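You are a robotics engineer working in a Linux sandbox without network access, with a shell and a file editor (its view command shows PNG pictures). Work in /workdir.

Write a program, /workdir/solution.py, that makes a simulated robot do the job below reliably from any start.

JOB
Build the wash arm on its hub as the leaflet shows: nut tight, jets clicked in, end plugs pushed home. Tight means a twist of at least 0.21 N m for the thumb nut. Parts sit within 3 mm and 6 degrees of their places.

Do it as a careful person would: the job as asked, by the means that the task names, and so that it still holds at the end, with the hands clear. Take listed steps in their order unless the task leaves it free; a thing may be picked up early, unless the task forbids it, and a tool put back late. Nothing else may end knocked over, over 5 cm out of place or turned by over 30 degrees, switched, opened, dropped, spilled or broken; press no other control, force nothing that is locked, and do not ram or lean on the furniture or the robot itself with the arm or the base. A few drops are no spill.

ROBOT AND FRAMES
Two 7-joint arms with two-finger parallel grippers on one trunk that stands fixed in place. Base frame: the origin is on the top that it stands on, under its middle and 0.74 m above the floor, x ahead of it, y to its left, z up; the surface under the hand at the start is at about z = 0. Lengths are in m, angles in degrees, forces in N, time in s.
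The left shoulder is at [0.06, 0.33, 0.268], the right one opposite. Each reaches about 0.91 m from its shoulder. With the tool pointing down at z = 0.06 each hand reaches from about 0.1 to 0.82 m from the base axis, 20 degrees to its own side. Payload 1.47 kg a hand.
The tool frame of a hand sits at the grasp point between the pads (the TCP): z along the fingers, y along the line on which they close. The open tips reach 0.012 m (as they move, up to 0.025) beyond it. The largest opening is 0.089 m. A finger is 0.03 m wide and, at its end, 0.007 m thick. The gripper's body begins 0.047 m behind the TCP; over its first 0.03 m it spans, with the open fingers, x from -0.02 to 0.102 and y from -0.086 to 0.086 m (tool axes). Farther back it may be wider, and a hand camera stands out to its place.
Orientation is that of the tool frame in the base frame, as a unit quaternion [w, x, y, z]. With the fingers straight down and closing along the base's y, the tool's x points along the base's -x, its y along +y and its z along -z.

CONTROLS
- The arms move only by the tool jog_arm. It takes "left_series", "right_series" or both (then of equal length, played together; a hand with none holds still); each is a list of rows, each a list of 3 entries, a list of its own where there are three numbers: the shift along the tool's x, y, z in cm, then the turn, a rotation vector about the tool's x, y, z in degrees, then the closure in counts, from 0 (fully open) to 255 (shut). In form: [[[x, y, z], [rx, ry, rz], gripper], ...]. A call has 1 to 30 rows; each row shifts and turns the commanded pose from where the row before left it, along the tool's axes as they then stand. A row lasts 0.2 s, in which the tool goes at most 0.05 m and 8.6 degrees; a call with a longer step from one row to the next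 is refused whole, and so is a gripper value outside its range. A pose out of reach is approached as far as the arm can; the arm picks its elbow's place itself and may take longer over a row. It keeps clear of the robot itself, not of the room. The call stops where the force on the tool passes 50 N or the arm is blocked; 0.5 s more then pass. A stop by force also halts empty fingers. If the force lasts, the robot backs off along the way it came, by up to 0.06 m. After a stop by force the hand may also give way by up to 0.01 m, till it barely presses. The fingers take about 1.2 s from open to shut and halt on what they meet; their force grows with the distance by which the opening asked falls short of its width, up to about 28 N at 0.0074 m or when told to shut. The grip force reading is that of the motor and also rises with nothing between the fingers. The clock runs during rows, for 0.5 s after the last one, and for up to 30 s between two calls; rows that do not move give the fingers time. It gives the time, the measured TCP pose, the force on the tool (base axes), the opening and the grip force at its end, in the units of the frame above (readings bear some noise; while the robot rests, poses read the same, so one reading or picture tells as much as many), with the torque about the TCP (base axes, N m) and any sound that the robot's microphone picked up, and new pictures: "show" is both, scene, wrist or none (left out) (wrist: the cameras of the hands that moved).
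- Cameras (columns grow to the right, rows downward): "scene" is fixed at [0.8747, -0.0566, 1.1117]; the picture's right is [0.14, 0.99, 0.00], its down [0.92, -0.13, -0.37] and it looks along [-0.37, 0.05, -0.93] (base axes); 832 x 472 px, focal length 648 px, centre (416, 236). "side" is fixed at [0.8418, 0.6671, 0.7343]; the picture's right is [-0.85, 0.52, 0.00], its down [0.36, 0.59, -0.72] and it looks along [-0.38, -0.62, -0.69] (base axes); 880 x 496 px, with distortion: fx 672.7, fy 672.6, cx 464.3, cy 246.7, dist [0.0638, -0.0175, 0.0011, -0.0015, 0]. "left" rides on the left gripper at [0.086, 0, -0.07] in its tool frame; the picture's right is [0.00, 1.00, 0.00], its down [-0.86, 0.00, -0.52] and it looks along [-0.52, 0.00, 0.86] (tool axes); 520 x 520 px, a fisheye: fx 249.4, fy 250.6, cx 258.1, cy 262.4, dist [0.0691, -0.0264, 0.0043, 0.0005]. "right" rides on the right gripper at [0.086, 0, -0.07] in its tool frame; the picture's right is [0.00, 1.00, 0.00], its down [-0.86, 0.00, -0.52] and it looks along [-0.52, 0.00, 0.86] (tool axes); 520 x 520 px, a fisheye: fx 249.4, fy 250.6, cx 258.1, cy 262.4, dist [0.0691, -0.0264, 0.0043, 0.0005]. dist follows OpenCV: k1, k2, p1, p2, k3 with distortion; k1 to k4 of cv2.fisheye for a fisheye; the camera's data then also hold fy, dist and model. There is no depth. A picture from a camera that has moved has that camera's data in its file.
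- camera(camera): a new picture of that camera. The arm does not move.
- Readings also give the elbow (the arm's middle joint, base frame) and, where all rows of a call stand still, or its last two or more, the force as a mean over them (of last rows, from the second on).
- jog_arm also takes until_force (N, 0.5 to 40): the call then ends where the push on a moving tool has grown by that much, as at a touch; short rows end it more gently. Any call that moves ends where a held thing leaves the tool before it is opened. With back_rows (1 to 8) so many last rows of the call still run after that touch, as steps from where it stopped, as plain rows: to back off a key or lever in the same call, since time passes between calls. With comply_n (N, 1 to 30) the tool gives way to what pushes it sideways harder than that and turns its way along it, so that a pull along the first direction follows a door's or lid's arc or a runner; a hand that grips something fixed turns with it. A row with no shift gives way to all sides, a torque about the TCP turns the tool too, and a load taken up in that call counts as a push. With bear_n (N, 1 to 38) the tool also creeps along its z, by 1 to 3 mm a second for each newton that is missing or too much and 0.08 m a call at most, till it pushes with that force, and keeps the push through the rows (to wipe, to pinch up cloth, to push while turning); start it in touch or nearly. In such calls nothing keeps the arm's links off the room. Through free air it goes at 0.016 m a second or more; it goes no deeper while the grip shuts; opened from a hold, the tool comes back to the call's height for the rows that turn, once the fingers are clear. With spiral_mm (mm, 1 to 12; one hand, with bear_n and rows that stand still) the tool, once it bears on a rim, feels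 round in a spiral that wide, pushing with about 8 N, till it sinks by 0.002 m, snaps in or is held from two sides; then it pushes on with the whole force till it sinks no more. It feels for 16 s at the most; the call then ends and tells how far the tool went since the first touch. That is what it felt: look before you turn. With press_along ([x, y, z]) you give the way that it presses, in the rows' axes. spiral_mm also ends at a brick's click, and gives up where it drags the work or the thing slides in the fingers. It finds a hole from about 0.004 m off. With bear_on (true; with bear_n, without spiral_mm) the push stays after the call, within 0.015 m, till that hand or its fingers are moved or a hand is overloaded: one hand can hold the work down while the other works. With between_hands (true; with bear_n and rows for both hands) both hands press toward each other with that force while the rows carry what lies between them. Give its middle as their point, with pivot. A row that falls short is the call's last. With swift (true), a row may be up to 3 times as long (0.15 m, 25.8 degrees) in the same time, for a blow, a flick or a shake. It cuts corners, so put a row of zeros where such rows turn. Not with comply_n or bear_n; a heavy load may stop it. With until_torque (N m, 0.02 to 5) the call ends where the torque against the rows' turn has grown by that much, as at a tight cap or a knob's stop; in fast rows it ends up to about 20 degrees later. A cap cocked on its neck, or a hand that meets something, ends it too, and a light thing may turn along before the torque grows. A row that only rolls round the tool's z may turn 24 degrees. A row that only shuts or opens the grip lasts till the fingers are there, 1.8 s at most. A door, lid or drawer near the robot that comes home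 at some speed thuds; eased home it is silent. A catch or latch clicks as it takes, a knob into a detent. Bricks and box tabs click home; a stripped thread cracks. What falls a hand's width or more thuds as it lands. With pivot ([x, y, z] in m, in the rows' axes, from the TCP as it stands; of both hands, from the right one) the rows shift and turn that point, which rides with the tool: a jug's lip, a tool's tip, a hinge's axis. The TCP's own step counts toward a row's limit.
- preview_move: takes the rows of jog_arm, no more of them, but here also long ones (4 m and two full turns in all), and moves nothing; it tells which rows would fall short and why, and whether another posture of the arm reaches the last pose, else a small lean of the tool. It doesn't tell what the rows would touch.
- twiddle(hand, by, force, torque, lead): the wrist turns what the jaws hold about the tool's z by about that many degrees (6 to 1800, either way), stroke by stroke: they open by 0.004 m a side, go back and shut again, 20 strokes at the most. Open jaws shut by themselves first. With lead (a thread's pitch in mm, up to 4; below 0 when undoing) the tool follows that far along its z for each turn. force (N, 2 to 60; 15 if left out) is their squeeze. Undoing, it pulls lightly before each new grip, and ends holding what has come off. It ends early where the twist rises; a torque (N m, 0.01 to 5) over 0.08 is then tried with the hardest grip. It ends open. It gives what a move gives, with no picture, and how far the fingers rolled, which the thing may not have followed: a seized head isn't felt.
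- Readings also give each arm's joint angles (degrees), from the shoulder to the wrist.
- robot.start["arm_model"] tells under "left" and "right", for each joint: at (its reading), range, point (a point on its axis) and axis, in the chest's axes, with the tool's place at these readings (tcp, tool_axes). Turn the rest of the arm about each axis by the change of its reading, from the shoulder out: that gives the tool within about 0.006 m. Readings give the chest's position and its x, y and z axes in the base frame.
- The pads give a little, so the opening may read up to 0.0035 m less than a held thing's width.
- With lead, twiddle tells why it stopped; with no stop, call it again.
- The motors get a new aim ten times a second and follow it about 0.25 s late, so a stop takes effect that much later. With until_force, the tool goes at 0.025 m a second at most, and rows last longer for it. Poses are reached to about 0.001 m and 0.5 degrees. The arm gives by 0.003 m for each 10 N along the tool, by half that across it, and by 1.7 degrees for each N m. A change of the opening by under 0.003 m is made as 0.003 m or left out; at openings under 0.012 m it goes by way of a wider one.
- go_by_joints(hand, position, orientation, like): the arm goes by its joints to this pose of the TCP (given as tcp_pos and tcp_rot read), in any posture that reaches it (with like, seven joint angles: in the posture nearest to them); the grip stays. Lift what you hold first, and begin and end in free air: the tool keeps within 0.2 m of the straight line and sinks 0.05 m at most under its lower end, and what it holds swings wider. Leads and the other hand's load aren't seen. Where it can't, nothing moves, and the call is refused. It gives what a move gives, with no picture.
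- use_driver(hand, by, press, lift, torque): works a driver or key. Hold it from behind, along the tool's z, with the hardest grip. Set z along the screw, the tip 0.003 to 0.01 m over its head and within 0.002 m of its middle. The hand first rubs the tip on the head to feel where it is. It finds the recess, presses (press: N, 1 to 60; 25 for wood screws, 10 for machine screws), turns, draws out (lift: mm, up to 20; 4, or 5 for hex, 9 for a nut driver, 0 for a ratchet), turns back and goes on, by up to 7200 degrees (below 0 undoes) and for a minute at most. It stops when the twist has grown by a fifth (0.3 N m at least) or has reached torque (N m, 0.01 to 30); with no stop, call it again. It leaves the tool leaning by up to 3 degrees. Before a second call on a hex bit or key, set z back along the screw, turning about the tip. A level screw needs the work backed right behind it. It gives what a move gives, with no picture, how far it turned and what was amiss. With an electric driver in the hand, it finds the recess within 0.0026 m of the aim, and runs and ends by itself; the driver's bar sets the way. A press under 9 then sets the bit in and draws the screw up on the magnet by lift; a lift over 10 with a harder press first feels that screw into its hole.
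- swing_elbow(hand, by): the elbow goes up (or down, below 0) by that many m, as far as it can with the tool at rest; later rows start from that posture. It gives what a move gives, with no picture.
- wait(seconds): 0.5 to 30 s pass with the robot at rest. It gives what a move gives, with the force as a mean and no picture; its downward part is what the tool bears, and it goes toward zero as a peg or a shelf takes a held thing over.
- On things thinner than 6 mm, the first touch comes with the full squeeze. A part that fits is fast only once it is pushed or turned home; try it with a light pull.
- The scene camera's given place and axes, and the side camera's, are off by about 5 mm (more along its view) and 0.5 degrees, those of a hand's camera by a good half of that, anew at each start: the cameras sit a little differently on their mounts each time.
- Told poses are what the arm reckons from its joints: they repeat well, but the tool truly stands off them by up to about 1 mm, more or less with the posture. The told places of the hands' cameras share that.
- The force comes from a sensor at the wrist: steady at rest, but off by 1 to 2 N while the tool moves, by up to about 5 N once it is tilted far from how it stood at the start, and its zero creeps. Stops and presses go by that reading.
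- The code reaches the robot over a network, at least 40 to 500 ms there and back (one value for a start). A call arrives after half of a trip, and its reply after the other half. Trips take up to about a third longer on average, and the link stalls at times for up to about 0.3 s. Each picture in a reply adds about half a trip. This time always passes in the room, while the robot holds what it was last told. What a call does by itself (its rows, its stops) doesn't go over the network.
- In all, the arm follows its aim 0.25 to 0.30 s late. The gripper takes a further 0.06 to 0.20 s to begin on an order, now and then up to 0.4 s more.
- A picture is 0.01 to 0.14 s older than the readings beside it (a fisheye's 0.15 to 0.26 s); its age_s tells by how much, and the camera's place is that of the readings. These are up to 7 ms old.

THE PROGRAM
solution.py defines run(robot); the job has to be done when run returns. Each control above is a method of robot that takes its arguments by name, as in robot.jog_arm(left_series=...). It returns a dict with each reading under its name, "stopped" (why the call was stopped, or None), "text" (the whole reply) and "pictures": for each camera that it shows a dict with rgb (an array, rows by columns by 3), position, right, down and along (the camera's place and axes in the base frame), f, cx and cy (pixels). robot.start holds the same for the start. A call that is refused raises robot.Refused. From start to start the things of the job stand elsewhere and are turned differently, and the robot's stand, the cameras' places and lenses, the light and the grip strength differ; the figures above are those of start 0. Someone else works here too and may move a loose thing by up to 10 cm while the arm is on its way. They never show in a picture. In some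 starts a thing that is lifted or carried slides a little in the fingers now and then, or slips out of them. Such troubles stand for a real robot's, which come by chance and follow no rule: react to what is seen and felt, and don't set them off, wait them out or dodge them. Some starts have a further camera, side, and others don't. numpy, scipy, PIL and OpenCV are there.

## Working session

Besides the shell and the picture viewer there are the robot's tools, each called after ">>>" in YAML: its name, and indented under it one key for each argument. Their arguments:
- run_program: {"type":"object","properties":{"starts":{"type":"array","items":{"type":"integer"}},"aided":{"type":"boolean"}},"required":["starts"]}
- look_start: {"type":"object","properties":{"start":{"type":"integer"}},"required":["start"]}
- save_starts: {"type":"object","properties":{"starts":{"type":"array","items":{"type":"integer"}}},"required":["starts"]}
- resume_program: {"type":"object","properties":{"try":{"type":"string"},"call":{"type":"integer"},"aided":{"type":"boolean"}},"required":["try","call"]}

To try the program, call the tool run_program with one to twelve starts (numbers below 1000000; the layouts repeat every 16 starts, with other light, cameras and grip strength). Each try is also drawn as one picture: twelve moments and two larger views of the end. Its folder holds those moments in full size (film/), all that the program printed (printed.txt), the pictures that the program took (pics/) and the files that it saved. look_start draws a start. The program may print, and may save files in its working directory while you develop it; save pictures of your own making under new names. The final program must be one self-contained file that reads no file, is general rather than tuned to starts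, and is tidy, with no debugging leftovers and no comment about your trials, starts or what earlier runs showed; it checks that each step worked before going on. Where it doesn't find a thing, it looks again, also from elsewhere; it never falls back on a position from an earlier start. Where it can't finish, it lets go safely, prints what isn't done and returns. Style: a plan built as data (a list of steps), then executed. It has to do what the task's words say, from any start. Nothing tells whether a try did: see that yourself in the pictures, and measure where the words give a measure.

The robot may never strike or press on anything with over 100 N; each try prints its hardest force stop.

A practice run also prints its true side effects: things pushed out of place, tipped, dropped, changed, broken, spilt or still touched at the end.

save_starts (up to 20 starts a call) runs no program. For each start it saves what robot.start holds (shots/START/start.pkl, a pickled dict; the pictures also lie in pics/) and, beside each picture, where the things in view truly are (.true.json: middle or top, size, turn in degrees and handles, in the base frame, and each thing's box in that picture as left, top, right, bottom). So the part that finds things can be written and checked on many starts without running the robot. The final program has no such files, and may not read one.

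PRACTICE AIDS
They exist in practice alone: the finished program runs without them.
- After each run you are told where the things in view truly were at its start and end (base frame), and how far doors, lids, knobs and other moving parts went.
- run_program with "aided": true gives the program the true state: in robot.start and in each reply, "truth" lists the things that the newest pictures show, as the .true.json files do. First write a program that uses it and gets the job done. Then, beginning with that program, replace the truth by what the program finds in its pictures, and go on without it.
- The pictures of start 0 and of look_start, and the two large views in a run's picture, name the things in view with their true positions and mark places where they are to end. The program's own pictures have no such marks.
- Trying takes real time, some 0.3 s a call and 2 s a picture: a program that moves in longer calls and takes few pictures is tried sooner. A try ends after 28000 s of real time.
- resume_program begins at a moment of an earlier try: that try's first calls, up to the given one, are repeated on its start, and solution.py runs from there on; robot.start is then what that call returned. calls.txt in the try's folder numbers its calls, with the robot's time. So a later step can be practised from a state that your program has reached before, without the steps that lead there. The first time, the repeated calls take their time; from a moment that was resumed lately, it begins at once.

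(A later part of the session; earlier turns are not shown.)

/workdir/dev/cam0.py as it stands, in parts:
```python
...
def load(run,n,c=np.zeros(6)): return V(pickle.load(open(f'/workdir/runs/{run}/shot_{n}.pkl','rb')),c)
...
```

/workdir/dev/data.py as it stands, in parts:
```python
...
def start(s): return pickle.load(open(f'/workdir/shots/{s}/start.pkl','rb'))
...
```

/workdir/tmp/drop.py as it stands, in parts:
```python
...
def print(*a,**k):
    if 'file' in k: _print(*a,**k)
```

View /workdir/tmp/v.png

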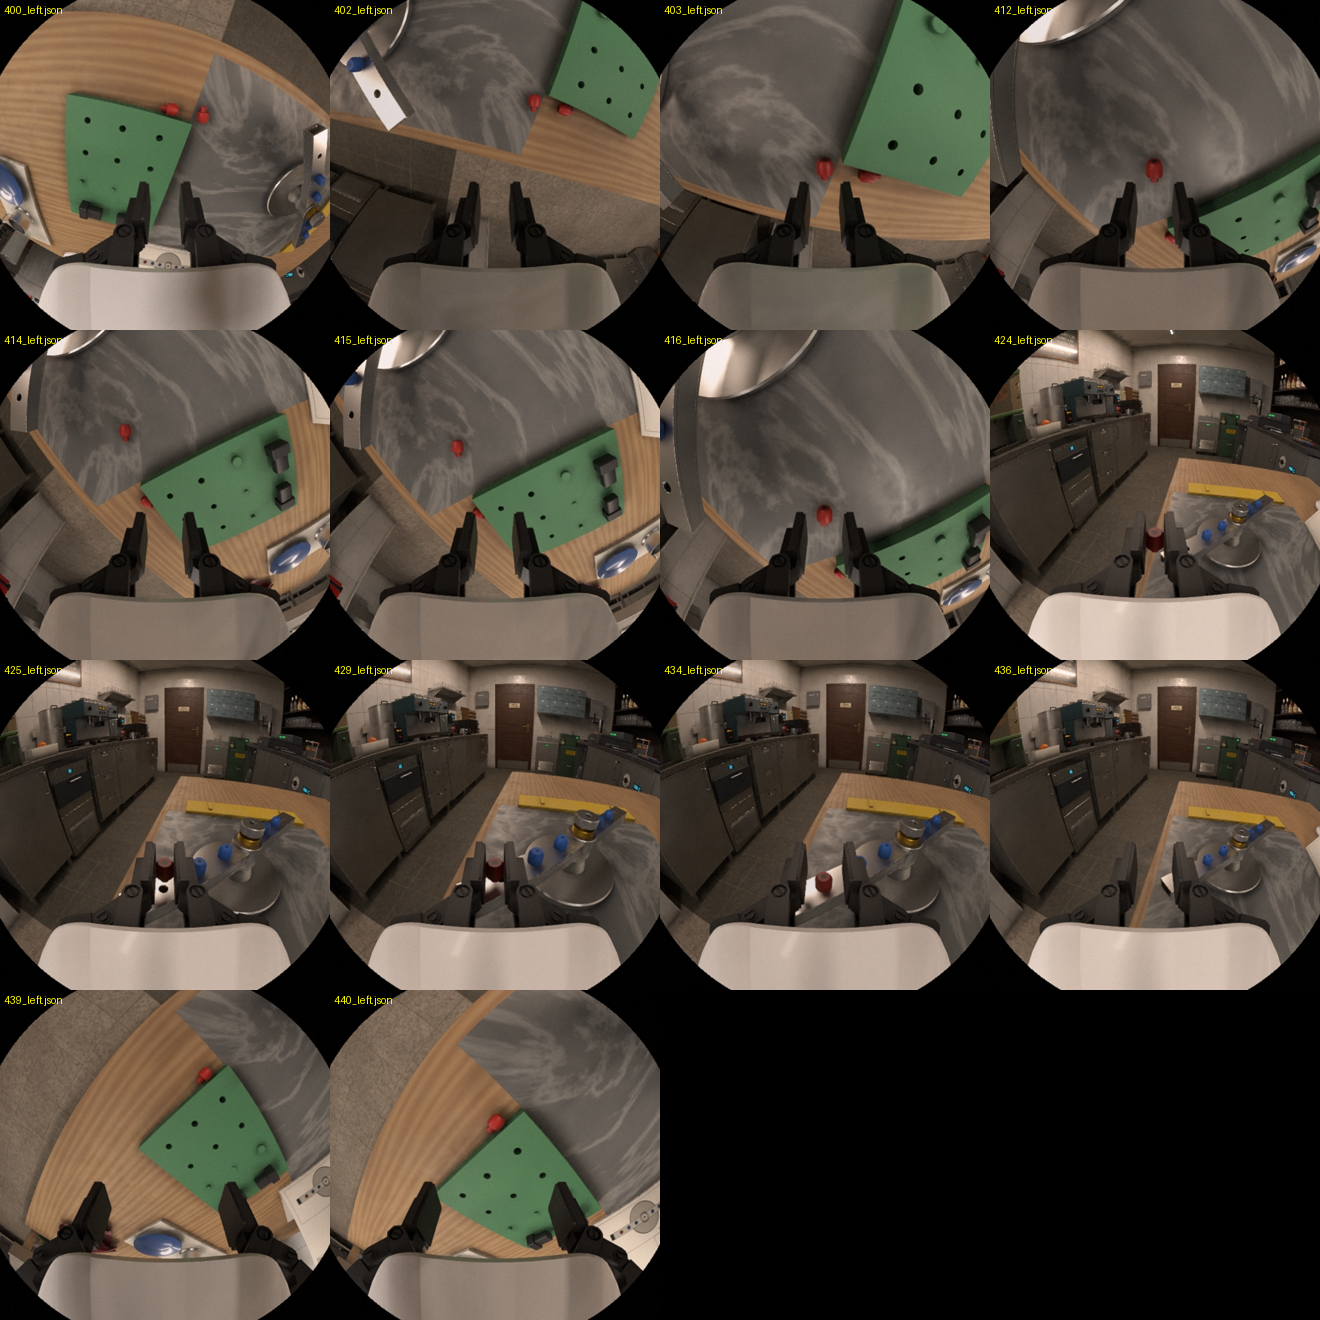

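```bash
cd /workdir && cat > dev/pics.py <<'E'
import json,glob,os,sys
from PIL import Image, ImageDraw
run,a,b=sys.argv[1],int(sys.argv[2]),int(sys.argv[3]); S=int(sys.argv[4]) if len(sys.argv)>4 else 330
n=lambda f:int(os.path.basename(f).split('_')[0])
sel=[f for f in sorted(glob.glob(f'runs/{run}/pics/*.json'),key=n) if a<=n(f)<=b]
ims=[]
for f in sel:
    d=json.load(open(f)); print(os.path.basename(f),[round(x,3) for x in d['position']],[round(x,2) for x in d['along']])
    p=f[:-5]+'.png'
    if not os.path.exists(p): p=f[:-5]+'.jpg'
    im=Image.open(p).convert('RGB').resize((S,S)); ImageDraw.Draw(im).text((4,4),os.path.basename(f),fill='yellow'); ims.append(im)
c=1320//S
W=Image.new('RGB',(S*c,S*((len(ims)+c-1)//c)))
for i,im in enumerate(ims): W.paste(im,(S*(i%c),S*(i//c)))
W.save('tmp/v.png')
E
python3 dev/pics.py 041_start3010 441 482
```

```text
445_left.json [0.65, 0.229, 0.21] [-0.51, -0.0, -0.86]
446_left.json [0.7, 0.178, 0.132] [-0.51, -0.0, -0.86]
456_left.json [0.63, 0.059, 0.133] [-0.52, -0.0, -0.86]
458_left.json [0.58, 0.007, 0.212] [-0.52, 0.0, -0.86]
465_right.json [0.493, 0.004, 0.209] [-0.06, 0.51, -0.86]
466_right.json [0.546, -0.041, 0.132] [-0.05, 0.52, -0.85]
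476_right.json [0.491, -0.314, 0.279] [-0.36, -0.37, -0.86]
477_right.json [0.562, -0.314, 0.229] [-0.36, -0.37, -0.86]
479_right.json [0.489, -0.462, 0.28] [-0.36, -0.36, -0.86]
481_right.json [0.488, -0.39, 0.229] [-0.36, -0.36, -0.86]
```

View /workdir/tmp/v.png

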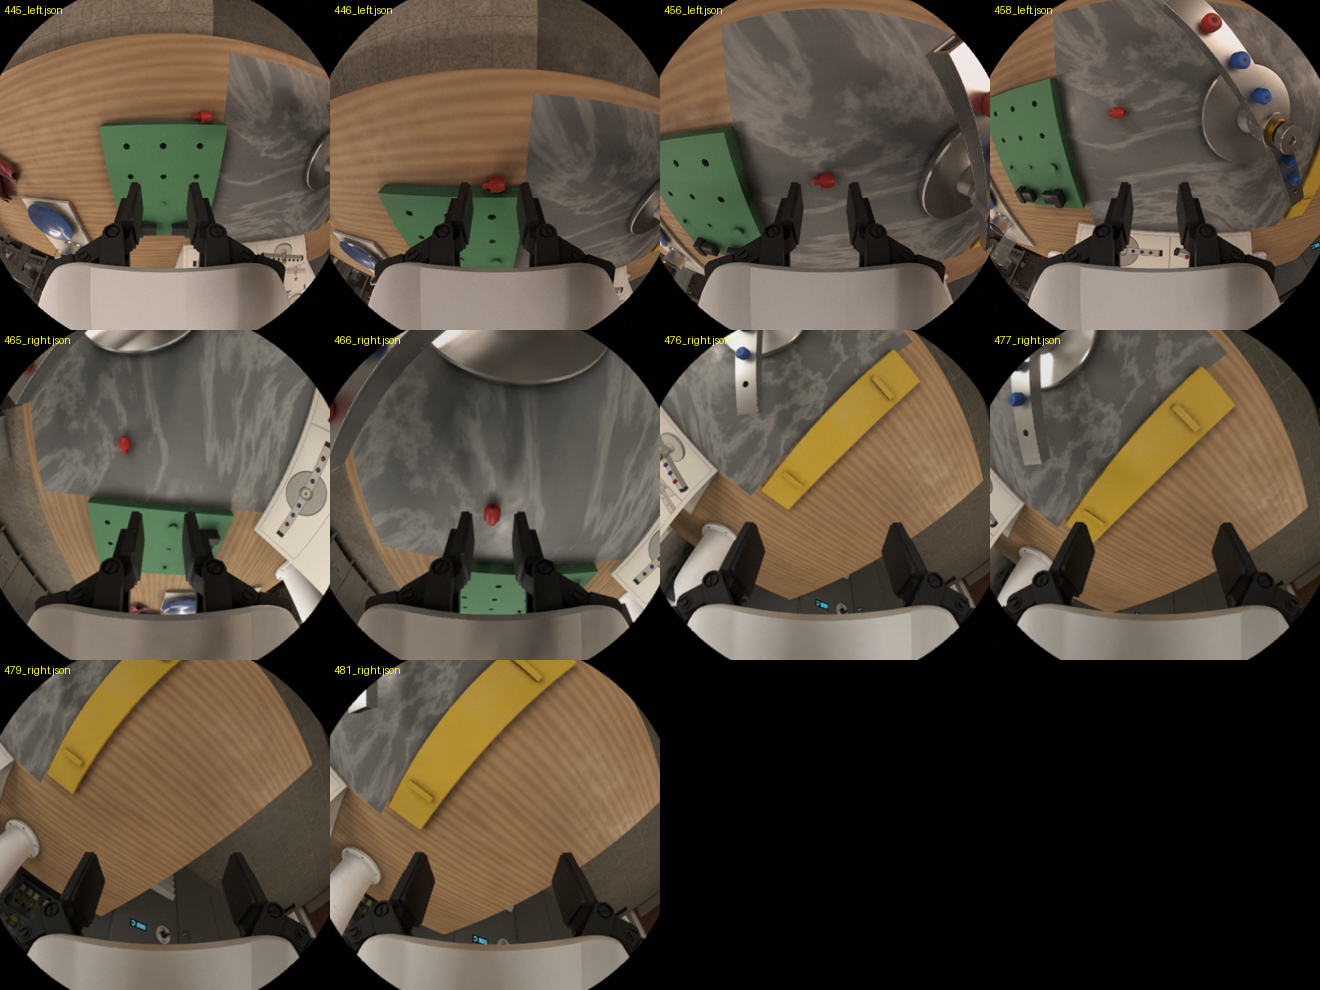

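```bash
cd /workdir && cat src/75_planning.py
```

```text
# ---------------------------------------------------------------- planning grips and ways

LEAST_GAP = 0.8 * MM
BODY_GAP = 8 * MM
CARRY_HEIGHT = 0.115
LONGEST_DROP = 0.012
FAIR_COST = 6.0
BETWEEN_HANDS = 0.45 * X
NUT_WIDTH, COLLAR_WIDTH, TUBE_WIDTH, BOSS_WIDTH = 0.032, 0.018, 0.030, 0.042
TOPPLING_LEAN = 55

# The band along a part's axis that the pads may take and half its thickness across (mm), and the
# angles between the fingers and that axis with which the part can be seated.
GRIPS = {
    "ring": (-4.5, 4.5, 11, (0,)),
    "spacer": (-4, 4, 11, (0,)),
    "nut": (-2.5, 8.5, 11, (0, 30, 60, 90)),
    "arm": (-8, 16, 11, (0,)),
    "plug": (7, 21, 10.5, (-90, 90, -60, 60)),
    **dict.fromkeys(JETS, (-3, 6, 8, (0, 90, 84))),
}
ANY_LEAN = (0, 90, -90, 30, -30, 60, -60, 120, -120, 150, -150, 180)


@dataclass(eq=False)
class Route:
    """How a hand gets to a tool pose: by its joints to a lookout, then to a hover pose, then straight in."""
    tool: np.ndarray
    back: np.ndarray
    width: float
    opening: float
    load: Thing
    room: float
    cost: float
    hand: Hand = None
    lookout: np.ndarray = None
    posture: np.ndarray = None
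    end_posture: np.ndarray = None

    @property
    def hover(self):
        return moved(self.tool, self.back)

    def resembles(self, other):
        return other is not None and self.hand is other.hand and all(apart(self.hover, other.hover) < (0.025, 17))


def cheapest(routes):
    return min(filter(None, routes), key=lambda route: route.cost, default=None)


def is_fair(route, care=1.0):
    return bool(route and route.cost * care < FAIR_COST)


def rise_needed(tool, opening, load):
    """How far a hand must rise to travel over the things on the table."""
    return CARRY_HEIGHT - min(thing.points()[:, 2].min() for thing in gripper(tool, opening) + carried(tool, load))


def free_way(obstacles, tool, back, width, load=None):
    """The straight way in to a tool pose, with the fingers as wide as there is room for; else None."""
    def gap(share, opening):
        return clearance(gripper(moved(tool, share * back), opening)[:1], obstacles, 4 * MM)

    if tool[2, 2] > 0.05 or gap(0, width) < LEAST_GAP or clearance(gripper(tool, width)[1:], obstacles, 0.01) < BODY_GAP:
        return None
    ways = []
    for play in (7 * MM, 4 * MM, 2 * MM) if width else (0,):
        opening = width + 2 * play
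        room = min(gap(share, opening) for share in (0.1, 0.4, 1)) if gap(0, opening) > LEAST_GAP else 0
        if room > LEAST_GAP:
            least = min(room, play or room)
            ways.append(Route(tool, back, width, opening, load, least, 0.4 * (4 - least / MM)))
        if room > 3 * MM:
            break
    return cheapest(ways)


def link_gap(balls, obstacles):
    return np.min([obstacle.distance(balls).min(-1) for obstacle in obstacles], axis=0) - LINK_RADIUS


def shoulder_gaps(bench, linkage, postures):
    """The gaps to the leaflet of the shoulder as it turns to each posture, and of the upper arm over it."""
    leaflet = [TABLE] + bench.known("leaflet")
    beside = [link_gap(linkage.shoulder_balls(PARKED + share * (postures - PARKED))[:, :1], leaflet) for share in (0.4, 0.7, 1)]
    return np.min(beside, axis=0), link_gap(linkage.shoulder_balls(postures)[:, 1:], leaflet) - 0.012


def follow(bench, way, obstacles, roll):
    """The way with the best lookout and postures for its hand, which also has to roll at its end; else None."""
    hand, linkage = way.hand, way.hand.linkage

    def trails_along(trails, start, end, jump=0.5):
        for pose in between(start, end, 0.05, 25):
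            if len(trails):
                postures, reached = linkage.solve(pose, trails[:, -1])
                reached &= np.abs(postures - trails[:, -1])[:, :6].max(1) < jump
                trails = np.concatenate([trails, postures[:, None]], 1)[reached]
        return trails

    rolled = way.tool @ turn(Z, roll)
    trails = linkage.postures(rolled)[:, None]
    trails = trails_along(trails_along(trails, rolled, way.tool, 0.2), way.tool, way.hover)
    rise = max(0.05, rise_needed(way.hover, way.opening, way.load))
    routes = []
    for side, back in ((1, 1), (-1, 1), (0, 0.4)):
        lookout = moved(way.hover, level(way.tool[:3, :3] @ (-0.05 * back, 0.05 * side, -rise * back)) + rise * Z)
        whole = trails_along(trails, way.hover, lookout)
        if not len(whole) or clearance(gripper(lookout, way.opening) + carried(lookout, way.load), obstacles) < 0.015:
            continue
        postures = whole.reshape(-1, 7)
        gaps = link_gap(linkage.balls(postures), obstacles)
        beside, over = shoulder_gaps(bench, linkage, postures)
        costs = linkage.strain(postures) + ramp(gaps, 0.03, 0) + 8 * ramp(beside, 0.008, -0.03) + 5 * ramp(over, 0.015, -0.005)
        costs[(gaps < 0.005) | (over < -0.008) | (beside < -0.03)] = np.inf
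        costs = costs.reshape(len(whole), -1).max(1) + 0.25 * np.abs(whole[:, -1] - hand.posture).max(1) + (side == 0)
        if costs.min() < np.inf:
            trail = whole[costs.argmin()]
            routes.append(replace(way, cost=way.cost + costs.min(), lookout=lookout, posture=trail[-1], end_posture=trail[0]))
    return cheapest(routes)


def reach(bench, hand, ways, beside=None, roll=0.0):
    """The best route for a hand along one of the ways; it keeps to the route that it is on, if it can."""
    other = bench.other(hand)
    posture = beside.end_posture if beside else other.posture if other.route else PARKED
    obstacles, ways, route = bench.obstacles(), [replace(way, hand=hand) for way in ways if way], None
    roomy, bare = (bench.robot_parts(other, posture, link) for link in ("link with berth", "link"))
    for way in ways:
        way.cost += bench.failures(way) - 2 * way.resembles(hand.route)
    for way in sorted(ways, key=lambda way: way.cost):
        robot_parts = bare if way.resembles(hand.route) else roomy
        if (not route or way.cost + 0.4 < route.cost) and clearance(gripper(way.tool, way.opening), robot_parts) > 0.02:
            route = cheapest([route, follow(bench, way, obstacles + robot_parts, roll)])
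    return route


def alike(kind, pose, step=20):
    """The poses in which a part of this kind looks the same."""
    return [pose @ turn(Z, spin) for spin in range(0, 360, 180 if kind in ("plug", "arm") else step)]


def tidied(part):
    """The part's pose without the small errors of a fit; for a round part with its y axis level."""
    pose = part.pose @ turn(X, 180) if part.kind in ("ring", "spacer") and tilt(part.pose) > 90 else part.pose
    if part.kind == "arm":
        roll = wrap(heading(pose[2, 2:0:-1]), 90)
        return pose @ turn(X, -roll * (abs(roll) > 10))
    lean = wrap(tilt(pose), 90)
    square = flat(part.place, heading(pose[:3, 2]) * (6 < tilt(pose) < 174)) @ turn(Y, tilt(pose) - lean * (abs(lean) <= 6))
    spin = heading((inverse(square) @ pose)[:3, 0]) * (part.kind == "plug")
    return square @ turn(Z, spin - wrap(spin, 90) * (abs(wrap(spin, 90)) < 6))


def holds(kind, leans):
    """Poses of the finger tips in a part's own frame, the surest grips first."""
    low, high, thickness, _ = GRIPS[kind]
    band = np.linspace(low - high, high - low, 9) / 2
    for lean in leans:
        sine, cosine = np.sin(np.radians(lean)), np.cos(np.radians(lean))
        deepest = (band[-1] - 1.4) * abs(cosine) + (thickness - 1.4) * abs(sine)
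        options = []
        for aside, bite in product((0, -5, 5, -9, 9, -11.3), deepest * np.array((1, 0.6, 0.3) if lean else (1,))):
            cover = ramp(np.minimum(15 - np.abs(aside + band * sine), bite + band * cosine), -1, 3).mean()
            tips = downward((low + high) / 2 * MM * Z, 0, lean) @ shift(-aside * MM, 0, bite * MM)
            options += [(cover + 0.01 * (bite - abs(aside)), tips)] * int(cover > 0.6)
        yield from (tips for _, tips in sorted(options, key=lambda option: -option[0]))


def grip_way(obstacles, part, tips):
    """The way to take a part between the fingers, with their tips at the given pose."""
    across = apply(inverse(tips), part.points())[:, 1]
    width = np.ptp(across)
    tool = tips @ shift(0, across.min() + width / 2, -tip_reach(width))
    return free_way(obstacles, tool, -0.035 * tool[:3, 2], width)


def square_grips(bench, part, tip_poses, quarter=0):
    """For each way of holding the part squarely, the free ways to take it so."""
    obstacles, part = bench.obstacles(part), part.at(tidied(part))
    for tips in tip_poses:
        poses = [pose for pose in alike(part.kind, part.pose @ turn(Z, quarter)) if abs(pose[2, 1]) < 0.6]
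        ways = filter(None, (grip_way(obstacles, part, pose @ tips) for pose in poses))
        yield [replace(way, cost=way.cost + 4 * abs(way.tool[2, 1])) for way in ways]


def rough_grips(bench, part):
    """The free ways to pinch a part from above, however it lies: good enough to move it clear."""
    obstacles, part = bench.obstacles(part), part.at(tidied(part))
    depth = max(part.place[2] - 6 * MM, ground(part.place, bench.supports()) + 1.5 * MM)
    bed, yaws, asides = flat(level(part.place) + depth * Z), range(0, 360, 15), (6, 10, 13)
    if part.kind == "arm":
        bed, yaws, asides = min((part.pose @ turn(X, roll) for roll in range(0, 360, 90)), key=tilt), (0, 180), (10, 40, 60)
    for aside in (0, *(sign * aside for aside in asides for sign in (1, -1))):
        ways = filter(None, (grip_way(obstacles, part, bed @ downward(np.zeros(3), yaw) @ shift(aside * MM)) for yaw in yaws))
        yield [replace(way, cost=way.cost + (way.width - 0.016) / 0.01 + abs(aside) // 20) for way in ways]


def plan_transfer(bench, part, grips, onward):
    """The route to take a part in the first roomy grip for which onward(hand, load) finds a route too."""
    routes = []
    for ways in filter(None, grips):
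        for hand in sorted(bench.hands, key=lambda hand: not hand.route):
            further = onward(hand, part.at(inverse(ways[0].tool) @ tidied(part)))
            route = further and reach(bench, hand, ways)
            if route and route.resembles(hand.route):
                return route
            if route:
                routes.append(replace(route, cost=route.cost + further.cost + 0.1 * len(routes)))
        if len(routes) > 4 or routes and cheapest(routes).room > 3 * MM:
            break
    return cheapest(routes)


def overhang(arm, parts):
    """How far the wash arm hangs over the room that a hand needs at any of the parts, from 0 to 1."""
    return max((ramp(arm.distance(level(part.place) + arm.place * Z), 0.1, 0.02) for part in parts), default=0.0)


def seat_poses(bench, seat):
    """The poses in which a part may rest in its seat; the wash arm may point anywhere."""
    return alike("hub" if seat is ARM else seat.kind, bench.seated(seat).pose, 15 if seat.kind in JETS else 20)


def plan_seating(bench, hand, load, seat, short=0.0):
    """The route that brings a held part to its seat, or to so far short of it."""
    obstacles, ways = bench.obstacles(), []
    for pose in seat_poses(bench, seat):
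        tool = pose @ shift(z=short) @ inverse(load.pose)
        if clearance([load.at(pose)], [thing for thing in bench.surroundings() if thing.kind in KEEP_OUT]) > 5 * MM:
            way = free_way(obstacles, tool, (seat.free - seat.loose - short + 0.012) * pose[:3, 2], load_width(load), load)
            hindrance = seat is ARM and overhang(load.at(pose), bench.known(*SMALL_PARTS))
            ways.append(way and replace(way, cost=way.cost + 2 * hindrance))
    route = reach(bench, hand, ways)
    if route and seat in PLUG_SEATS and not (bench.other(hand).route or plan_steadying(bench, seat, route)):
        return None
    return route


def load_width(load):
    return np.ptp(load.points()[:, 1])


def seating_holds(kind):
    """The holds that leave a part free to go into its seat."""
    low, _, _, leans = GRIPS[kind]
    corners = [FINGER_HALF_WIDTH * X, -FINGER_HALF_WIDTH * X]
    return [tips for tips in holds(kind, leans) if apply(tips, corners)[:, 2].min() > (low - 8 * (kind == "nut")) * MM]


def lies_handily(bench, part):
    """Whether a hand can well take a part in a hold that suits its seat, wherever that is."""
    if sum(length(origin(route.tool) - part.place) < 0.04 for route in bench.failed_routes) > 1 and part.kind != "arm":
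        return False
    return any(reach(bench, hand, [way for way in ways if way.room > 2 * LEAST_GAP])
               for ways in square_grips(bench, part, seating_holds(part.kind)) for hand in bench.hands)


def plan_fetch(bench, part, seat):
    """The route to take a part so that the same hand can seat it."""
    return plan_transfer(bench, part, square_grips(bench, part, seating_holds(part.kind)),
                         lambda hand, load: plan_seating(bench.without(part), hand, load, seat))


def can_fetch(bench, part, seat, care):
    """Whether a part can be taken and seated; with care up to 1, also at a fair cost and with the wash arm a little astray."""
    route = plan_fetch(bench, part, seat)
    if not is_fair(route, care):
        return False
    load = part.at(inverse(route.tool) @ tidied(part))
    return all(plan_seating(bench.without(part).swung(degrees * care), route.hand, load, seat) for degrees in (-5, 5))


def free_spots(bench, near):
    """The roomiest places in easy reach on the table between the large things, the nearer the better."""
    outline = np.vstack([thing.points() for thing in bench.known("board", "rest", "tray") + [bench.hub]])
    hull = cv2.convexHull(outline[:, :2].astype(np.float32))
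    places = np.array([place for place in level(near) + grid(0.44, 0.02) if cv2.pointPolygonTest(hull, place[:2], True) > 0.04])
    things, berths = bench.things + bench.assembly(), {"leaflet": 0.08, "tray": 0.04}
    room = np.min([thing.distance(places + height * Z) - berths.get(thing.kind, 0)
                   for thing in things for height in (0.005, 0.055)], axis=0)
    stretch = np.min([length(places - level(hand.linkage.shoulder)) for hand in bench.hands], axis=0)
    merit = np.minimum(room, 0.07) - 0.1 * length(places - level(near)) - 0.5 * np.maximum(np.abs(stretch - 0.47) - 0.1, 0)
    for route in bench.failed_routes:
        merit -= 0.02 * (length(places - level(origin(route.tool))) < 0.06)
    for _ in range(5):
        spot = places[merit.argmax()]
        merit[length(places - spot) < 0.08] = -np.inf
        yield spot


def plan_laying(bench, hand, load, near):
    """The route to lay a held part on a free spot, at its handy tilt and with room to take it again."""
    obstacles, lean, spin = bench.obstacles(), handy_tilt(load), heading(load.pose[1, :3]) - 90
    for spot in free_spots(bench, near):
        ways = []
        for yaw, half in product(range(0, 360, 30), (0, 180) if lean % 180 else (0,)):
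            part = load.at(flat(spot, yaw) @ turn(Y, lean) @ turn(Z, half - spin))
            part = part.at(moved(part.pose, -part.points()[:, 2].min() * Z))
            tool = part.pose @ inverse(load.pose)
            drop = max(MM, 2 * MM - gripper(tool, load_width(load))[0].points()[:, 2].min())
            if drop < LONGEST_DROP and clearance([part], obstacles[1:]) > 0.01:
                way = free_way(obstacles, moved(tool, drop * Z), 0.03 * Z, load_width(load), load)
                room = clearance(gripper(downward(spot + 0.026 * Z, yaw) @ shift(0.012), 0.03), obstacles[1:])
                ways.append(way and replace(way, cost=way.cost + 3 * ramp(room, 0.03, 0.01)))
        route = reach(bench, hand, ways)
        if route:
            return route
    return None


def handy_tilt(load):
    """The tilt at which to lay a held part down so that it is easier to seat."""
    if load.kind == "plug":
        return 180 if abs(load.pose[1, 0]) > 0.7 else 90
    return 90 if load.kind in JETS else 0


def plan_regrip(bench, part, near):
    """The route to take a part so that it can be laid down more handily."""
    quarters = (0, 90) if part.kind == "plug" else (0,)
    grips = (ways for quarter in quarters for ways in square_grips(bench, part, holds(part.kind, ANY_LEAN), quarter))
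    return plan_transfer(bench, part, grips, lambda hand, load: plan_laying(bench, hand, load, near))


def plan_meeting(bench, hand, load, width):
    """The route for a hand to point at the other one, high in front of the trunk."""
    side = np.sign(hand.linkage.shoulder[1])
    tool = downward(BETWEEN_HANDS + (0, 0.048 * side, 0.3), -90 * side, 90)
    return reach(bench, hand, [free_way(bench.obstacles(), tool, -0.03 * tool[:3, 2], width, load)])


def plan_by_collar(bench, part):
    """The route to take an upturned nut or wash arm by its lower end, which leaves the top free for the other hand."""
    ways = next(square_grips(bench, part, [shift(z=-4.2 * MM)]))
    if part.kind == "nut":
        ways = [replace(way, opening=COLLAR_WIDTH + 9 * MM) for way in ways]
    return plan_transfer(bench, part, [ways], lambda hand, load: plan_meeting(bench, hand, load, load_width(load)))


def plan_setting_aside(bench, hand, load, near):
    """The route to set a held part on a free spot just as it is held, with the fingers down.

    A wash arm that is held on its side is leant so far that it settles with its holes up.
    """
    width, obstacles = load_width(load), bench.obstacles()
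    leant = downward(np.zeros(3), 0) @ turn(X, -TOPPLING_LEAN * round(load.pose[1, 2]) * (load.kind == "arm"))
    fingers, part = (-thing.points()[:, 2].min() for thing in gripper(leant, width)[:1] + carried(leant, load))
    height = max(part, fingers + MM + 4 * MM * abs(leant[2, 1])) + MM
    for spot in free_spots(bench, near):
        tools = [flat(spot + height * Z, yaw) @ leant for yaw in range(0, 360, 15)]
        route = reach(bench, hand, [free_way(obstacles, tool, -0.035 * tool[:3, 2], width, load) for tool in tools
                                    if clearance(carried(tool, load), obstacles[1:]) > 5 * MM])
        if route:
            return route
    return None


def plan_pinch(bench, part, near):
    """The route to take a part anyhow so that it can be set aside."""
    cleared = bench.without(part) if part.kind == "arm" else bench
    return plan_transfer(bench, part, rough_grips(bench, part), lambda hand, load: plan_setting_aside(cleared, hand, load, near))


def plan_from_above(bench, tips, width, without=None, roll=0.0):
    """The route for either hand to a place for its finger tips, with the fingers down."""
    tools = [downward(tips + tip_reach(width) * Z, heading(bench.hub.pose[:3, 0]) + yaw) for yaw in range(0, 360, 180 if roll else 30)]
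    ways = [free_way(bench.obstacles(without), tool, (0.06 if roll else 0.025) * Z, width) for tool in tools]
    return cheapest(reach(bench, hand, ways, roll=roll) for hand in bench.hands)


def swings_freely(bench, degrees):
    sweep = [bench.swung(angle).seated(seat) for angle in np.linspace(0, degrees, 24)[1:] for seat in [ARM] + PLUG_SEATS
             if seat in bench.short]
    return clearance(sweep, bench.known("leaflet") + [thing for thing in bench.surroundings() if thing.kind == "tray"]) > 5 * MM


def plan_swing(bench, degrees):
    """The route to take the wash arm by its boss and turn it."""
    return plan_from_above(bench, bench.seated(ARM).place - 6 * MM * Z, BOSS_WIDTH, ARM, -degrees)


def plan_steadying(bench, seat, beside):
    """The route to take the wash arm by its sides, beside the hand that brings a plug to this seat."""
    inward, obstacles, ways = -bench.seated(seat).pose[:3, 2], bench.obstacles(ARM), []
    for distance, yaw, lean in product((0.11, 0.06, 0.15), (0, 180), (0, 20, -20, 40, 60)):
        tips = downward(bench.seated(ARM).place + distance * inward, heading(inward) + yaw, lean) @ shift(z=9 * MM)
        way = free_way(obstacles, tips @ shift(z=-tip_reach(TUBE_WIDTH)), 0.045 * Z, TUBE_WIDTH)
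        ways.append(way and replace(way, cost=abs(lean) / 40 + 5 * abs(distance - 0.11)))
    return reach(bench, bench.other(beside.hand), ways, beside)


def plan_end_push(bench, hand, seat, beside=None):
    """The route to set the shut fingers against the plug in a seat."""
    pose = bench.seated(seat).pose
    outward, face = pose[:3, 2], apply(pose, 20.5 * MM * Z)
    obstacles, ways = bench.obstacles(), []
    for side, slant in product((1, -1), (0, 20, 35, 50, 60, 70)):
        corner = downward(face + 2 * MM * outward - 8 * MM * (slant == 0) * Z, heading(-side * outward), side * slant)
        way = free_way(obstacles, corner @ shift(-side * FINGER_HALF_WIDTH, 0, -tip_reach(0)), 0.025 * outward, 0)
        ways.append(way and replace(way, cost=slant / 40))
    return reach(bench, hand, ways, beside)


def plan_both_pushes(bench):
    """The route for one hand against the first plug, such that the other hand gets to the second."""
    routes = [plan_end_push(bench, hand, PLUG_SEATS[0]) for hand in bench.hands]
    pairs = [(route, plan_end_push(bench, bench.other(route.hand), PLUG_SEATS[1], route)) for route in routes if route]
    return cheapest(replace(route, cost=route.cost + other.cost) for route, other in pairs if other)


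def plan_joint_path(bench, hand, goal):
    """Postures that lead a hand to the goal posture clear of everything, leaning back where it has to."""
    obstacles = bench.obstacles() + bench.robot_parts(bench.other(hand), bench.other(hand).posture)

    def gap(posture):
        tool = hand.linkage.forward(posture[None])[0][0]
        return min(clearance(gripper(tool, hand.opening) + carried(tool, hand.load), obstacles, 0.015),
                   link_gap(hand.linkage.balls(posture[None]), obstacles)[0] + 0.005)

    def brushing(legs):
        over = shoulder_gaps(bench, hand.linkage, np.vstack([samples(*leg) for leg in legs]))[1]
        return round(max(5 * MM - over.min(), 0) / (4 * MM))

    def samples(first, last):
        return np.linspace(first, last, int(np.degrees(np.abs((last - first) * (1, 1, 1, 1, 0.6, 0.6, 0.3)).max()) / 2.5) + 2)

    def waypoints(first, last):
        """So many that the tool neither strays far from a straight line nor tips a load much between two."""
        tools = hand.linkage.forward(samples(first, last))[0]
        twists = np.array([twist_between(*pair) for pair in zip(tools, tools[1:])])
        moves = max(length(twists[:, :3]).sum() / 0.45, np.degrees(length(twists[:, 3:5]).sum()) / 50 * bool(hand.load))
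        return np.linspace(first, last, int(moves) + 2)[1:]

    start = hand.posture
    needed = min(gap(start), gap(goal)) - 4 * MM
    lifts = [np.radians(degrees) * np.array([0, -1, 0, -0.5, 0, 1.5, 0]) for degrees in (6, 12, 24)]
    detours = [[]] + [vias for lift in lifts for vias in ([(start + goal) / 2 + lift], [start + lift, goal + lift])] + [[PARKED]]
    detours += [[start + lifts[1], PARKED, goal + lifts[1]], [np.r_[goal[0], start[1:]] + lifts[1]], [np.r_[start[0], goal[1:]] + lifts[1]]]
    paths = [[start, *(np.clip(via, hand.linkage.lower, hand.linkage.upper) for via in vias), goal] for vias in detours]
    for legs in sorted((list(zip(corners, corners[1:])) for corners in paths), key=brushing):
        if all(gap(posture) > needed for leg in legs for posture in samples(*leg)[1:]):
            return [posture for leg in legs for posture in waypoints(*leg)]
    raise Refusal(f"the {hand.side} hand has no free way")
```

```bash
cd /workdir && cat src/70_bench.py src/50_kinematics.py; cat dev/t_fetch.py
```

```text
# ---------------------------------------------------------------- what is where

@dataclass(eq=False)
class Seat:
    """A part's place in the hub's frame, whose x axis runs along the wash arm.

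    The part goes in against the z axis of the pose. Counted back from there, it is clear of
    everything at `free`, meets the close fit at `mouth`, and rests at `loose` until forced home.
    A shallow seat has a `rim`: a shift aside by which the part is sure to miss the mouth.
    """
    name: str
    kind: str
    pose: np.ndarray
    free: float
    mouth: float
    loose: float = 0.0
    rim: tuple = None


RING = Seat("bearing ring", "ring", shift(z=0.0345), 0.063, 0.042)
ARM = Seat("wash arm", "arm", shift(z=0.055), 0.054, 0.033)
SPACER = Seat("brass spacer", "spacer", shift(z=0.076), 0.021, 0.021)
NUT = Seat("thumb nut", "nut", shift(z=0.0885), 0.013, 0.013, 0.0075, (0, 0.004, 0))
SIDES = {"first": 1, "second": -1}
JET_SEATS = [Seat(f"{hole} jet on the {side} side", kind, shift(sign * radius, 0, 0.069), 0.008, 0.008, 0.001, (sign * 0.007, 0, 0))
             for hole, kind, radius in (("inner", "blue jet", 0.048), ("middle", "blue jet", 0.089), ("outer", "red jet", 0.130))
             for side, sign in SIDES.items()]
PLUG_SEATS = [Seat(f"{side} end plug", "plug", shift(sign * 0.164, 0, 0.055) @ turn(Y, sign * 90), 0.027, 0.027, 0.002)
              for side, sign in SIDES.items()]
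SEATS = [RING, ARM, SPACER, NUT] + JET_SEATS + PLUG_SEATS

PARKED = np.radians([25, -20, 0, 75, -90, 88, 0])
TABLE = Thing("table", np.eye(4))


class Bench:
    """What the robot knows: the hub, the things that lie about, and how far from home each fitted part is."""

    def __init__(self, robot):
        readings = dict(robot.start)
        self.robot = robot
        self.last_seen = {}
        self.hands = [Hand(robot, readings, self.last_seen, side) for side in ("left", "right")]
        self.hub = None
        self.things = []
        self.short = {}
        self.failed_routes = []
        self.surveys = 0

    def other(self, hand):
        return self.hands[hand is self.hands[0]]

    def known(self, *kinds):
        return [thing for thing in self.things if thing.kind in kinds]

    def missing(self):
        """How many parts of each kind are neither fitted nor known to lie somewhere."""
        wanted = Counter(seat.kind for seat in SEATS if seat not in self.short)
        return wanted - Counter(thing.kind for thing in self.things)

    def seated(self, seat):
        return Thing(seat.kind, self.hub.pose @ seat.pose @ shift(z=self.short.get(seat, seat.loose)))

    def assembly(self, without=None):
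        return [self.hub] + [self.seated(seat) for seat in self.short if seat is not without] if self.hub else []

    def work(self):
        """The hub with all that is fitted but the plugs, as one thing: the rotor, once the wash arm is on."""
        parts = [part.at(inverse(self.hub.pose) @ part.pose) for part in self.assembly() if part.kind != "plug"]
        return Thing("rotor" if ARM in self.short else "hub", self.hub.pose, shape=Group(parts))

    def supports(self):
        return self.known(*TOPS) + [self.hub]

    def surroundings(self, without=None):
        return [Thing(thing.kind, thing.pose, shape=KEEP_OUT.get(thing.kind)) for thing in self.things if thing is not without]

    def obstacles(self, without=None):
        """All that a hand must keep off, without the given part or seat."""
        return [TABLE] + self.surroundings(without) + self.assembly(without)

    def robot_parts(self, other, posture, link="link"):
        """The feet of both arms, and the other hand's arm in the given posture."""
        feet = [level(arm.linkage.shoulder) + height * Z for arm in self.hands for height in (0.05, 0.12, 0.19, 0.26)]
        links = [Thing("link", flat(centre)) for centre in feet]
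        links += [Thing(link, flat(centre)) for centre in other.linkage.balls(posture[None])[0]]
        tool = other.linkage.forward(posture[None])[0][0]
        return links + gripper(tool, other.opening) + carried(tool, other.load)

    def failures(self, route):
        return sum(route.resembles(failed) for failed in self.failed_routes)

    def without(self, part):
        """The bench as it would be with a loose part taken away."""
        bench = copy(self)
        bench.things = [thing for thing in self.things if thing is not part]
        return bench

    def swung(self, degrees):
        """The bench as it would be with the wash arm turned on its hub."""
        bench = copy(self)
        bench.hub = self.hub.at(self.hub.pose @ turn(Z, degrees))
        return bench


# ---------------------------------------------------------------- an arm's joints

class Linkage:
    """The kinematics of one arm. Postures are arrays of seven joint angles in radians."""

    def __init__(self, start, side):
        model = start["arm_model"][side]
        chest = frame(np.transpose(start["chest axes"]), start["chest position"])
        self.rest = np.radians(model["at"])
        self.points = apply(chest, model["point"])
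        self.axes = unit(np.array(model["axis"]) @ chest[:3, :3].T)
        self.tool = chest @ frame(Rotation.from_matrix(np.transpose(model["tool_axes"])).as_matrix(), model["tcp"])
        self.lower, self.upper = np.radians(np.add(model["range"], (8, -8))).T
        self.lower[3] = np.radians(40)
        self.shoulder = self.points[0]

    def forward(self, postures):
        """For each posture the tool's pose, and a point and an axis of each joint."""
        carried = np.tile(np.eye(4), (len(postures), 1, 1))
        points, axes = [], []
        for angle, point, axis in zip((postures - self.rest).T, self.points, self.axes):
            points.append(carried[:, :3, :3] @ point + origin(carried))
            axes.append(carried[:, :3, :3] @ axis)
            joint = np.tile(np.eye(4), (len(postures), 1, 1))
            joint[:, :3, :3] = Rotation.from_rotvec(angle[:, None] * axis).as_matrix()
            joint[:, :3, 3] = point - joint[:, :3, :3] @ point
            carried = carried @ joint
        return carried @ self.tool, np.stack(points, 1), np.stack(axes, 1)

    def solve(self, pose, postures, ease=0.0, rounds=6):
        """Each posture led to the pose, easing back to its third joint's angle; and which of them got there."""
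        relaxed = postures * np.eye(7)[2]
        for remaining in reversed(range(rounds)):
            tools, points, axes = self.forward(postures)
            spin = Rotation.from_matrix(pose[:3, :3] @ tools[:, :3, :3].transpose(0, 2, 1)).as_rotvec()
            error = np.c_[origin(pose) - origin(tools), 0.2 * spin]
            slopes = np.concatenate([np.cross(axes, origin(tools)[:, None] - points), 0.2 * axes], -1)
            drift = ease * (remaining > 5) * (relaxed - postures) * (0, 0, 1, 0, 0.05, 0, 0.03)
            wanted = error - np.einsum("nji,nj->ni", slopes, drift)
            gram = slopes.transpose(0, 2, 1) @ slopes + 1e-4 * np.eye(6)
            step = drift + (slopes @ np.linalg.solve(gram, wanted[..., None]))[..., 0]
            step /= np.maximum(1, np.abs(step).max(1, keepdims=True) / 0.5)
            postures = np.clip(postures + step, self.lower, self.upper)
        return postures, length(error) < 0.5 * MM

    def postures(self, pose):
        """The distinct postures that reach a pose."""
        if length(apply(pose, -0.247 * Z) - self.shoulder) > 0.72:
            return np.zeros((0, 7))
        swing = heading(apply(pose, -0.247 * Z) - self.shoulder) * self.axes[0, 2]
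        wrists = ((0, 70), (0, -50), (90, 80), (-90, 80), (90, -60), (-90, -60))
        seeds = [(swing + swivel, 10, -swivel, 80, *wrist, spin)
                 for swivel, wrist, spin in product((0, 30, 55), wrists, (-110, 0, 110))]
        postures, reached = self.solve(pose, np.radians(seeds), ease=0.3, rounds=28)
        postures = postures[reached]
        return postures[np.unique(np.round(4 * postures), axis=0, return_index=True)[1]]

    def strain(self, postures):
        """Grows as the elbow swivels and as joints near the ends of their travel."""
        travel = (2 * postures - self.lower - self.upper) / (self.upper - self.lower)
        return (travel ** 4).sum(-1) + 0.3 * np.abs(postures[..., 2])

    def balls(self, postures):
        """Centres of balls of LINK_RADIUS that hold the links from the upper arm to the wrist."""
        _, points, axes = self.forward(postures)
        shoulder, _, bend, elbow, wrist, _, flange = points.transpose(1, 0, 2)
        forearm = wrist + 0.7 * axes[:, 4] * ((elbow - wrist) * axes[:, 4]).sum(-1, keepdims=True)
        balls = [*np.linspace(shoulder, bend, 6)[3:], elbow, *np.linspace(forearm, wrist, 5), flange]
        balls += [points[:, joint] + side * bulge * axes[:, joint] for joint, bulge in ((3, 0.06), (5, 0.035)) for side in (-1, 1)]
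        return np.stack(balls, 1)

    def shoulder_balls(self, postures):
        """The same for the bulge on the inner side of the shoulder."""
        _, points, axes = self.forward(postures)
        inward, along = self.axes[0, 2] * axes[:, 1], unit(points[:, 2] - self.shoulder)
        bulge = ((0.072, 0), (0.072, 0.04), (0.066, 0.08), (0.045, 0.125))
        return np.stack([self.shoulder + aside * inward + rise * along for aside, rise in bulge], 1)


LINK_RADIUS = 0.06


def downward(place, yaw, pitch=0.0):
    """A tool pose with the fingers down and the camera toward yaw; pitch lifts the camera's side."""
    return flat(place, yaw) @ turn(X, 180) @ turn(Y, pitch)


"""the real fetch() with planning-only skills; one small part lies anywhere.  t_fetch.py SEED SECS LAYOUTS SEATS [far]"""
src=open('/workdir/dev/t_plan.py').read().split("def travel")[0]; exec(src)
np.set_printoptions(precision=0,suppress=True)
LOG=[]
def take(b,p,plan):
    r=plan()
    if not r: raise Setback('no hand')
    h=r.hand; h.taking_route=r; h.readings[h.side+'_grip_width']=r.width; b.things.remove(p); h.load=p.at(inverse(r.tool)@tidied(p)); LOG.append(D(r)); return h
def lay_down(b,r):
    if not r: raise Setback('no lay')
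    h=r.hand; p=carried(r.tool,h.load)[0]; h.load=None
    p.pose=flat(p.place) if p.kind in('ring','spacer') else pointed(p.pose,unit(level(p.pose[:3,2]))) if p.kind=='plug' and tilt(p.pose)<150 else p.pose
    p.pose=moved(p.pose,settled(p,np.zeros((1,3)),[])[0]); b.things.append(p); LOG.append(f'>{p.place[:2]/MM}t{tilt(p.pose):.0f}')
def swing(b,d):
    if not plan_swing(b,d): raise Setback('no swing')
    b.hub=b.swung(d).hub; LOG.append(f'SW{d}')
def sight_part(*a): pass
def views_of(*a): return []
class Done(Exception): pass
def pass_over(*a): raise Done()
def trial(b,seat):
    LOG.clear()
    for _ in range(2):
        try: fetch(b,seat); return True
        except Done: return True
        except Setback as e:
            LOG.append(f'[{e}]')
            if any(h.load for h in b.hands): return False
    return False
if __name__=='__main__':
  rng=np.random.default_rng(int(sys.argv[1])); T0=time.time(); n=0; far=float(sys.argv[5]) if len(sys.argv)>5 else .1
  while time.time()-T0<float(sys.argv[2]):
    s=rng.choice(eval(sys.argv[3])); b=world(s); seat=SEATS[rng.choice(eval(sys.argv[4]))]
    for e in SEATS[:SEATS.index(seat)]:
        k=b.known(e.kind)
        if k: b.things.remove(k[rng.integers(len(k))])
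        b.short[e]=.018*(e in PLUG_SEATS)
    if not b.known(seat.kind): continue
    b.hub=b.swung(rng.uniform(0,360)).hub
    if len(sys.argv)>6:
        b.hub.pose=moved(b.hub.pose,rng.uniform(.05,.1)*toward(rng.uniform(0,360)))
        if clearance([b.hub],b.things)<.002: continue
    if ARM in b.short and clearance(b.assembly(),[t for t in b.surroundings() if t.kind in('leaflet','tray')])<.005: continue
    p=b.known(seat.kind)[0]
    q=p.at(turn(Z,rng.uniform(-90,90))@frame(tidied(p),np.zeros(3)))
    if p.kind in JETS+('plug',): q=p.at(turn(Z,rng.uniform(0,360))@turn(Y,90))
    elif tilt(q.pose)<70 or p.kind!='nut': q=p.at(np.eye(4))
    at=level(p.place)+rng.uniform(.04,far)*toward(rng.uniform(0,360))
    q=q.at(moved(q.pose,at+(ground(at,b.supports())+.0012-q.points()[:,2].min())*Z))
    if clearance([q],[t for t in b.things if t is not p]+b.assembly(),.2)<.001 or at[0]<.2: continue
    p.pose=moved(q.pose,-.0012*Z); n+=1; t1=time.time()
    msg=f'{s} {seat.name[:12]} {p.place/MM} h{heading(p.pose[:3,2]):.0f} hub{b.hub.place[:2]/MM}y{heading(b.hub.pose[:3,0]):.0f}:'
    state=pickle.dumps((s,seat.name,(b.hub.kind,b.hub.pose),[(t.kind,t.pose) for t in b.things]))
    ok=trial(b,seat)
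    if not ok or len(LOG)>6: open(f'/workdir/tmp/moved_{sys.argv[1]}_{n}.pkl','wb').write(state)
    print(n,'ok  ' if ok else 'FAIL',msg,*LOG,f'{time.time()-t1:.0f}s',flush=True)
```

```bash
cd /workdir && for s in 3015 3011 3018 3019 3021 3023 3008 3010 3012 3014; do echo $s $(grep twiddle runs/041_start$s/calls.txt | tr '\n' ';'); done; grep -h twiddle runs/037_start12{01,04,05}/full.txt | cut -c1-600
```

```text
3015 215 593.8 s twiddle;216 659.7 s twiddle;217 696.8 s twiddle;218 699.7 s twiddle;230 739.2 s twiddle;
3011 169 532.6 s twiddle;170 598.3 s twiddle;171 636.7 s twiddle;
3018 125 387.1 s twiddle;126 452.3 s twiddle;127 487.9 s twiddle;
3019 117 380.4 s twiddle;118 445.8 s twiddle;119 473.0 s twiddle;
3021 159 476.7 s twiddle;160 543.0 s twiddle;161 579.3 s twiddle;
3023 148 468.8 s twiddle;149 534.2 s twiddle;150 561.0 s twiddle;
3008 164 476.0 s twiddle;165 542.6 s twiddle;166 581.0 s twiddle;
3010 191 546.0 s twiddle;192 610.5 s twiddle;193 646.4 s twiddle;
3012 138 411.3 s twiddle;139 476.1 s twiddle;140 503.0 s twiddle;
3014 150 461.2 s twiddle;151 527.6 s twiddle;152 555.2 s twiddle;
219 l twiddle {'by': 1080, 'force': 25, 'torque': 0.33, 'lead': 1.25} [515.4 -67.  114.8] E [0. 0. 0.] 0.0 F [ 0.2 -0.2  0.2] q [ 16  37  32  91 -22  59 -97] fingers rolled: 1080.0 | strokes: 7
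220 l twiddle {'by': 1080, 'force': 25, 'torque': 0.33, 'lead': 1.25} [514.5 -67.  111.2] E [0. 0. 0.] 0.0 F [0.5 0.1 0. ] q [   7   41   44   91  -32   61 -161] fingers rolled: 970.0 | strokes: 6
221 l twiddle {'by': 1080, 'force': 25, 'torque': 0.33, 'lead': 1.25} [514.4 -67.2 111.6] E [0. 0. 0.] 0.0 F [ 0.6  0.2 -0.2] q [ 21  35  26  92 -17  57 -64] fingers rolled: 114.0 | strokes: 3 | stopped: the twist at the wrist rose to the torque asked for
113 l twiddle {'by': 1080, 'force': 25, 'torque': 0.33, 'lead': 1.25} [535.6  21.2 115. ] E [0. 0. 0.] 0.0 F [-0.3  0.  -0.3] q [   2   30   36  102  -21   55 -133] fingers rolled: 1080.0 | strokes: 7
114 l twiddle {'by': 1080, 'force': 25, 'torque': 0.33, 'lead': 1.25} [535.3  21.  111.4] E [0. 0. 0.] 0.0 F [-0.1  0.3 -0.2] q [  -4   34   44  102  -28   56 -170] fingers rolled: 940.0 | strokes: 6
115 l twiddle {'by': 1080, 'force': 25, 'torque': 0.33, 'lead': 1.25} [534.3  21.4 111.6] E [0. 0. 0.] 0.0 F [-0.4  0.2 -0.1] q [   2   30   36  102  -22   55 -127] fingers rolled: 146.0 | strokes: 3 | stopped: the twist at the wrist rose to the torque asked for
121 l twiddle {'by': 1080, 'force': 25, 'torque': 0.33, 'lead': 1.25} [450.8 -71.3 114.8] E [0. 0. 0.] 0.0 F [0.5 0.3 0. ] q [   8   31   44  104  -27   55 -156] fingers rolled: 1080.0 | strokes: 7
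122 l twiddle {'by': 1080, 'force': 25, 'torque': 0.33, 'lead': 1.25} [450.5 -70.7 112.3] E [0. 0. 0.] 0.0 F [0.2 0.  0.1] q [   4   34   48  104  -30   56 -165] fingers rolled: 910.0 | strokes: 6
123 l twiddle {'by': 1080, 'force': 25, 'torque': 0.33, 'lead': 1.25} [450.8 -70.6 112.2] E [0. 0. 0.] 0.0 F [ 0.1  0.1 -0.2] q [ 27  26  22 104 -12  52 -22] fingers rolled: 183.0 | strokes: 4 | stopped: the twist at the wrist rose to the torque asked for
```

```bash
cd /workdir && cat > solution.py <<'E'
def run(robot):
    def show(r): print(' | '.join(l for l in r['text'].split('\n') if not l.startswith(('chest','right_el','left_el')))[:1500])
    show(robot.start)
    side = 'left' if robot.start['left_tcp_pos'][2] < .2 else 'right'
    show(robot.twiddle(hand=side, by=1080, force=25, torque=0.33, lead=1.25))
    show(robot.twiddle(hand=side, by=1080, force=25, torque=0.33, lead=1.25))
E
```

```text
(no output)
```

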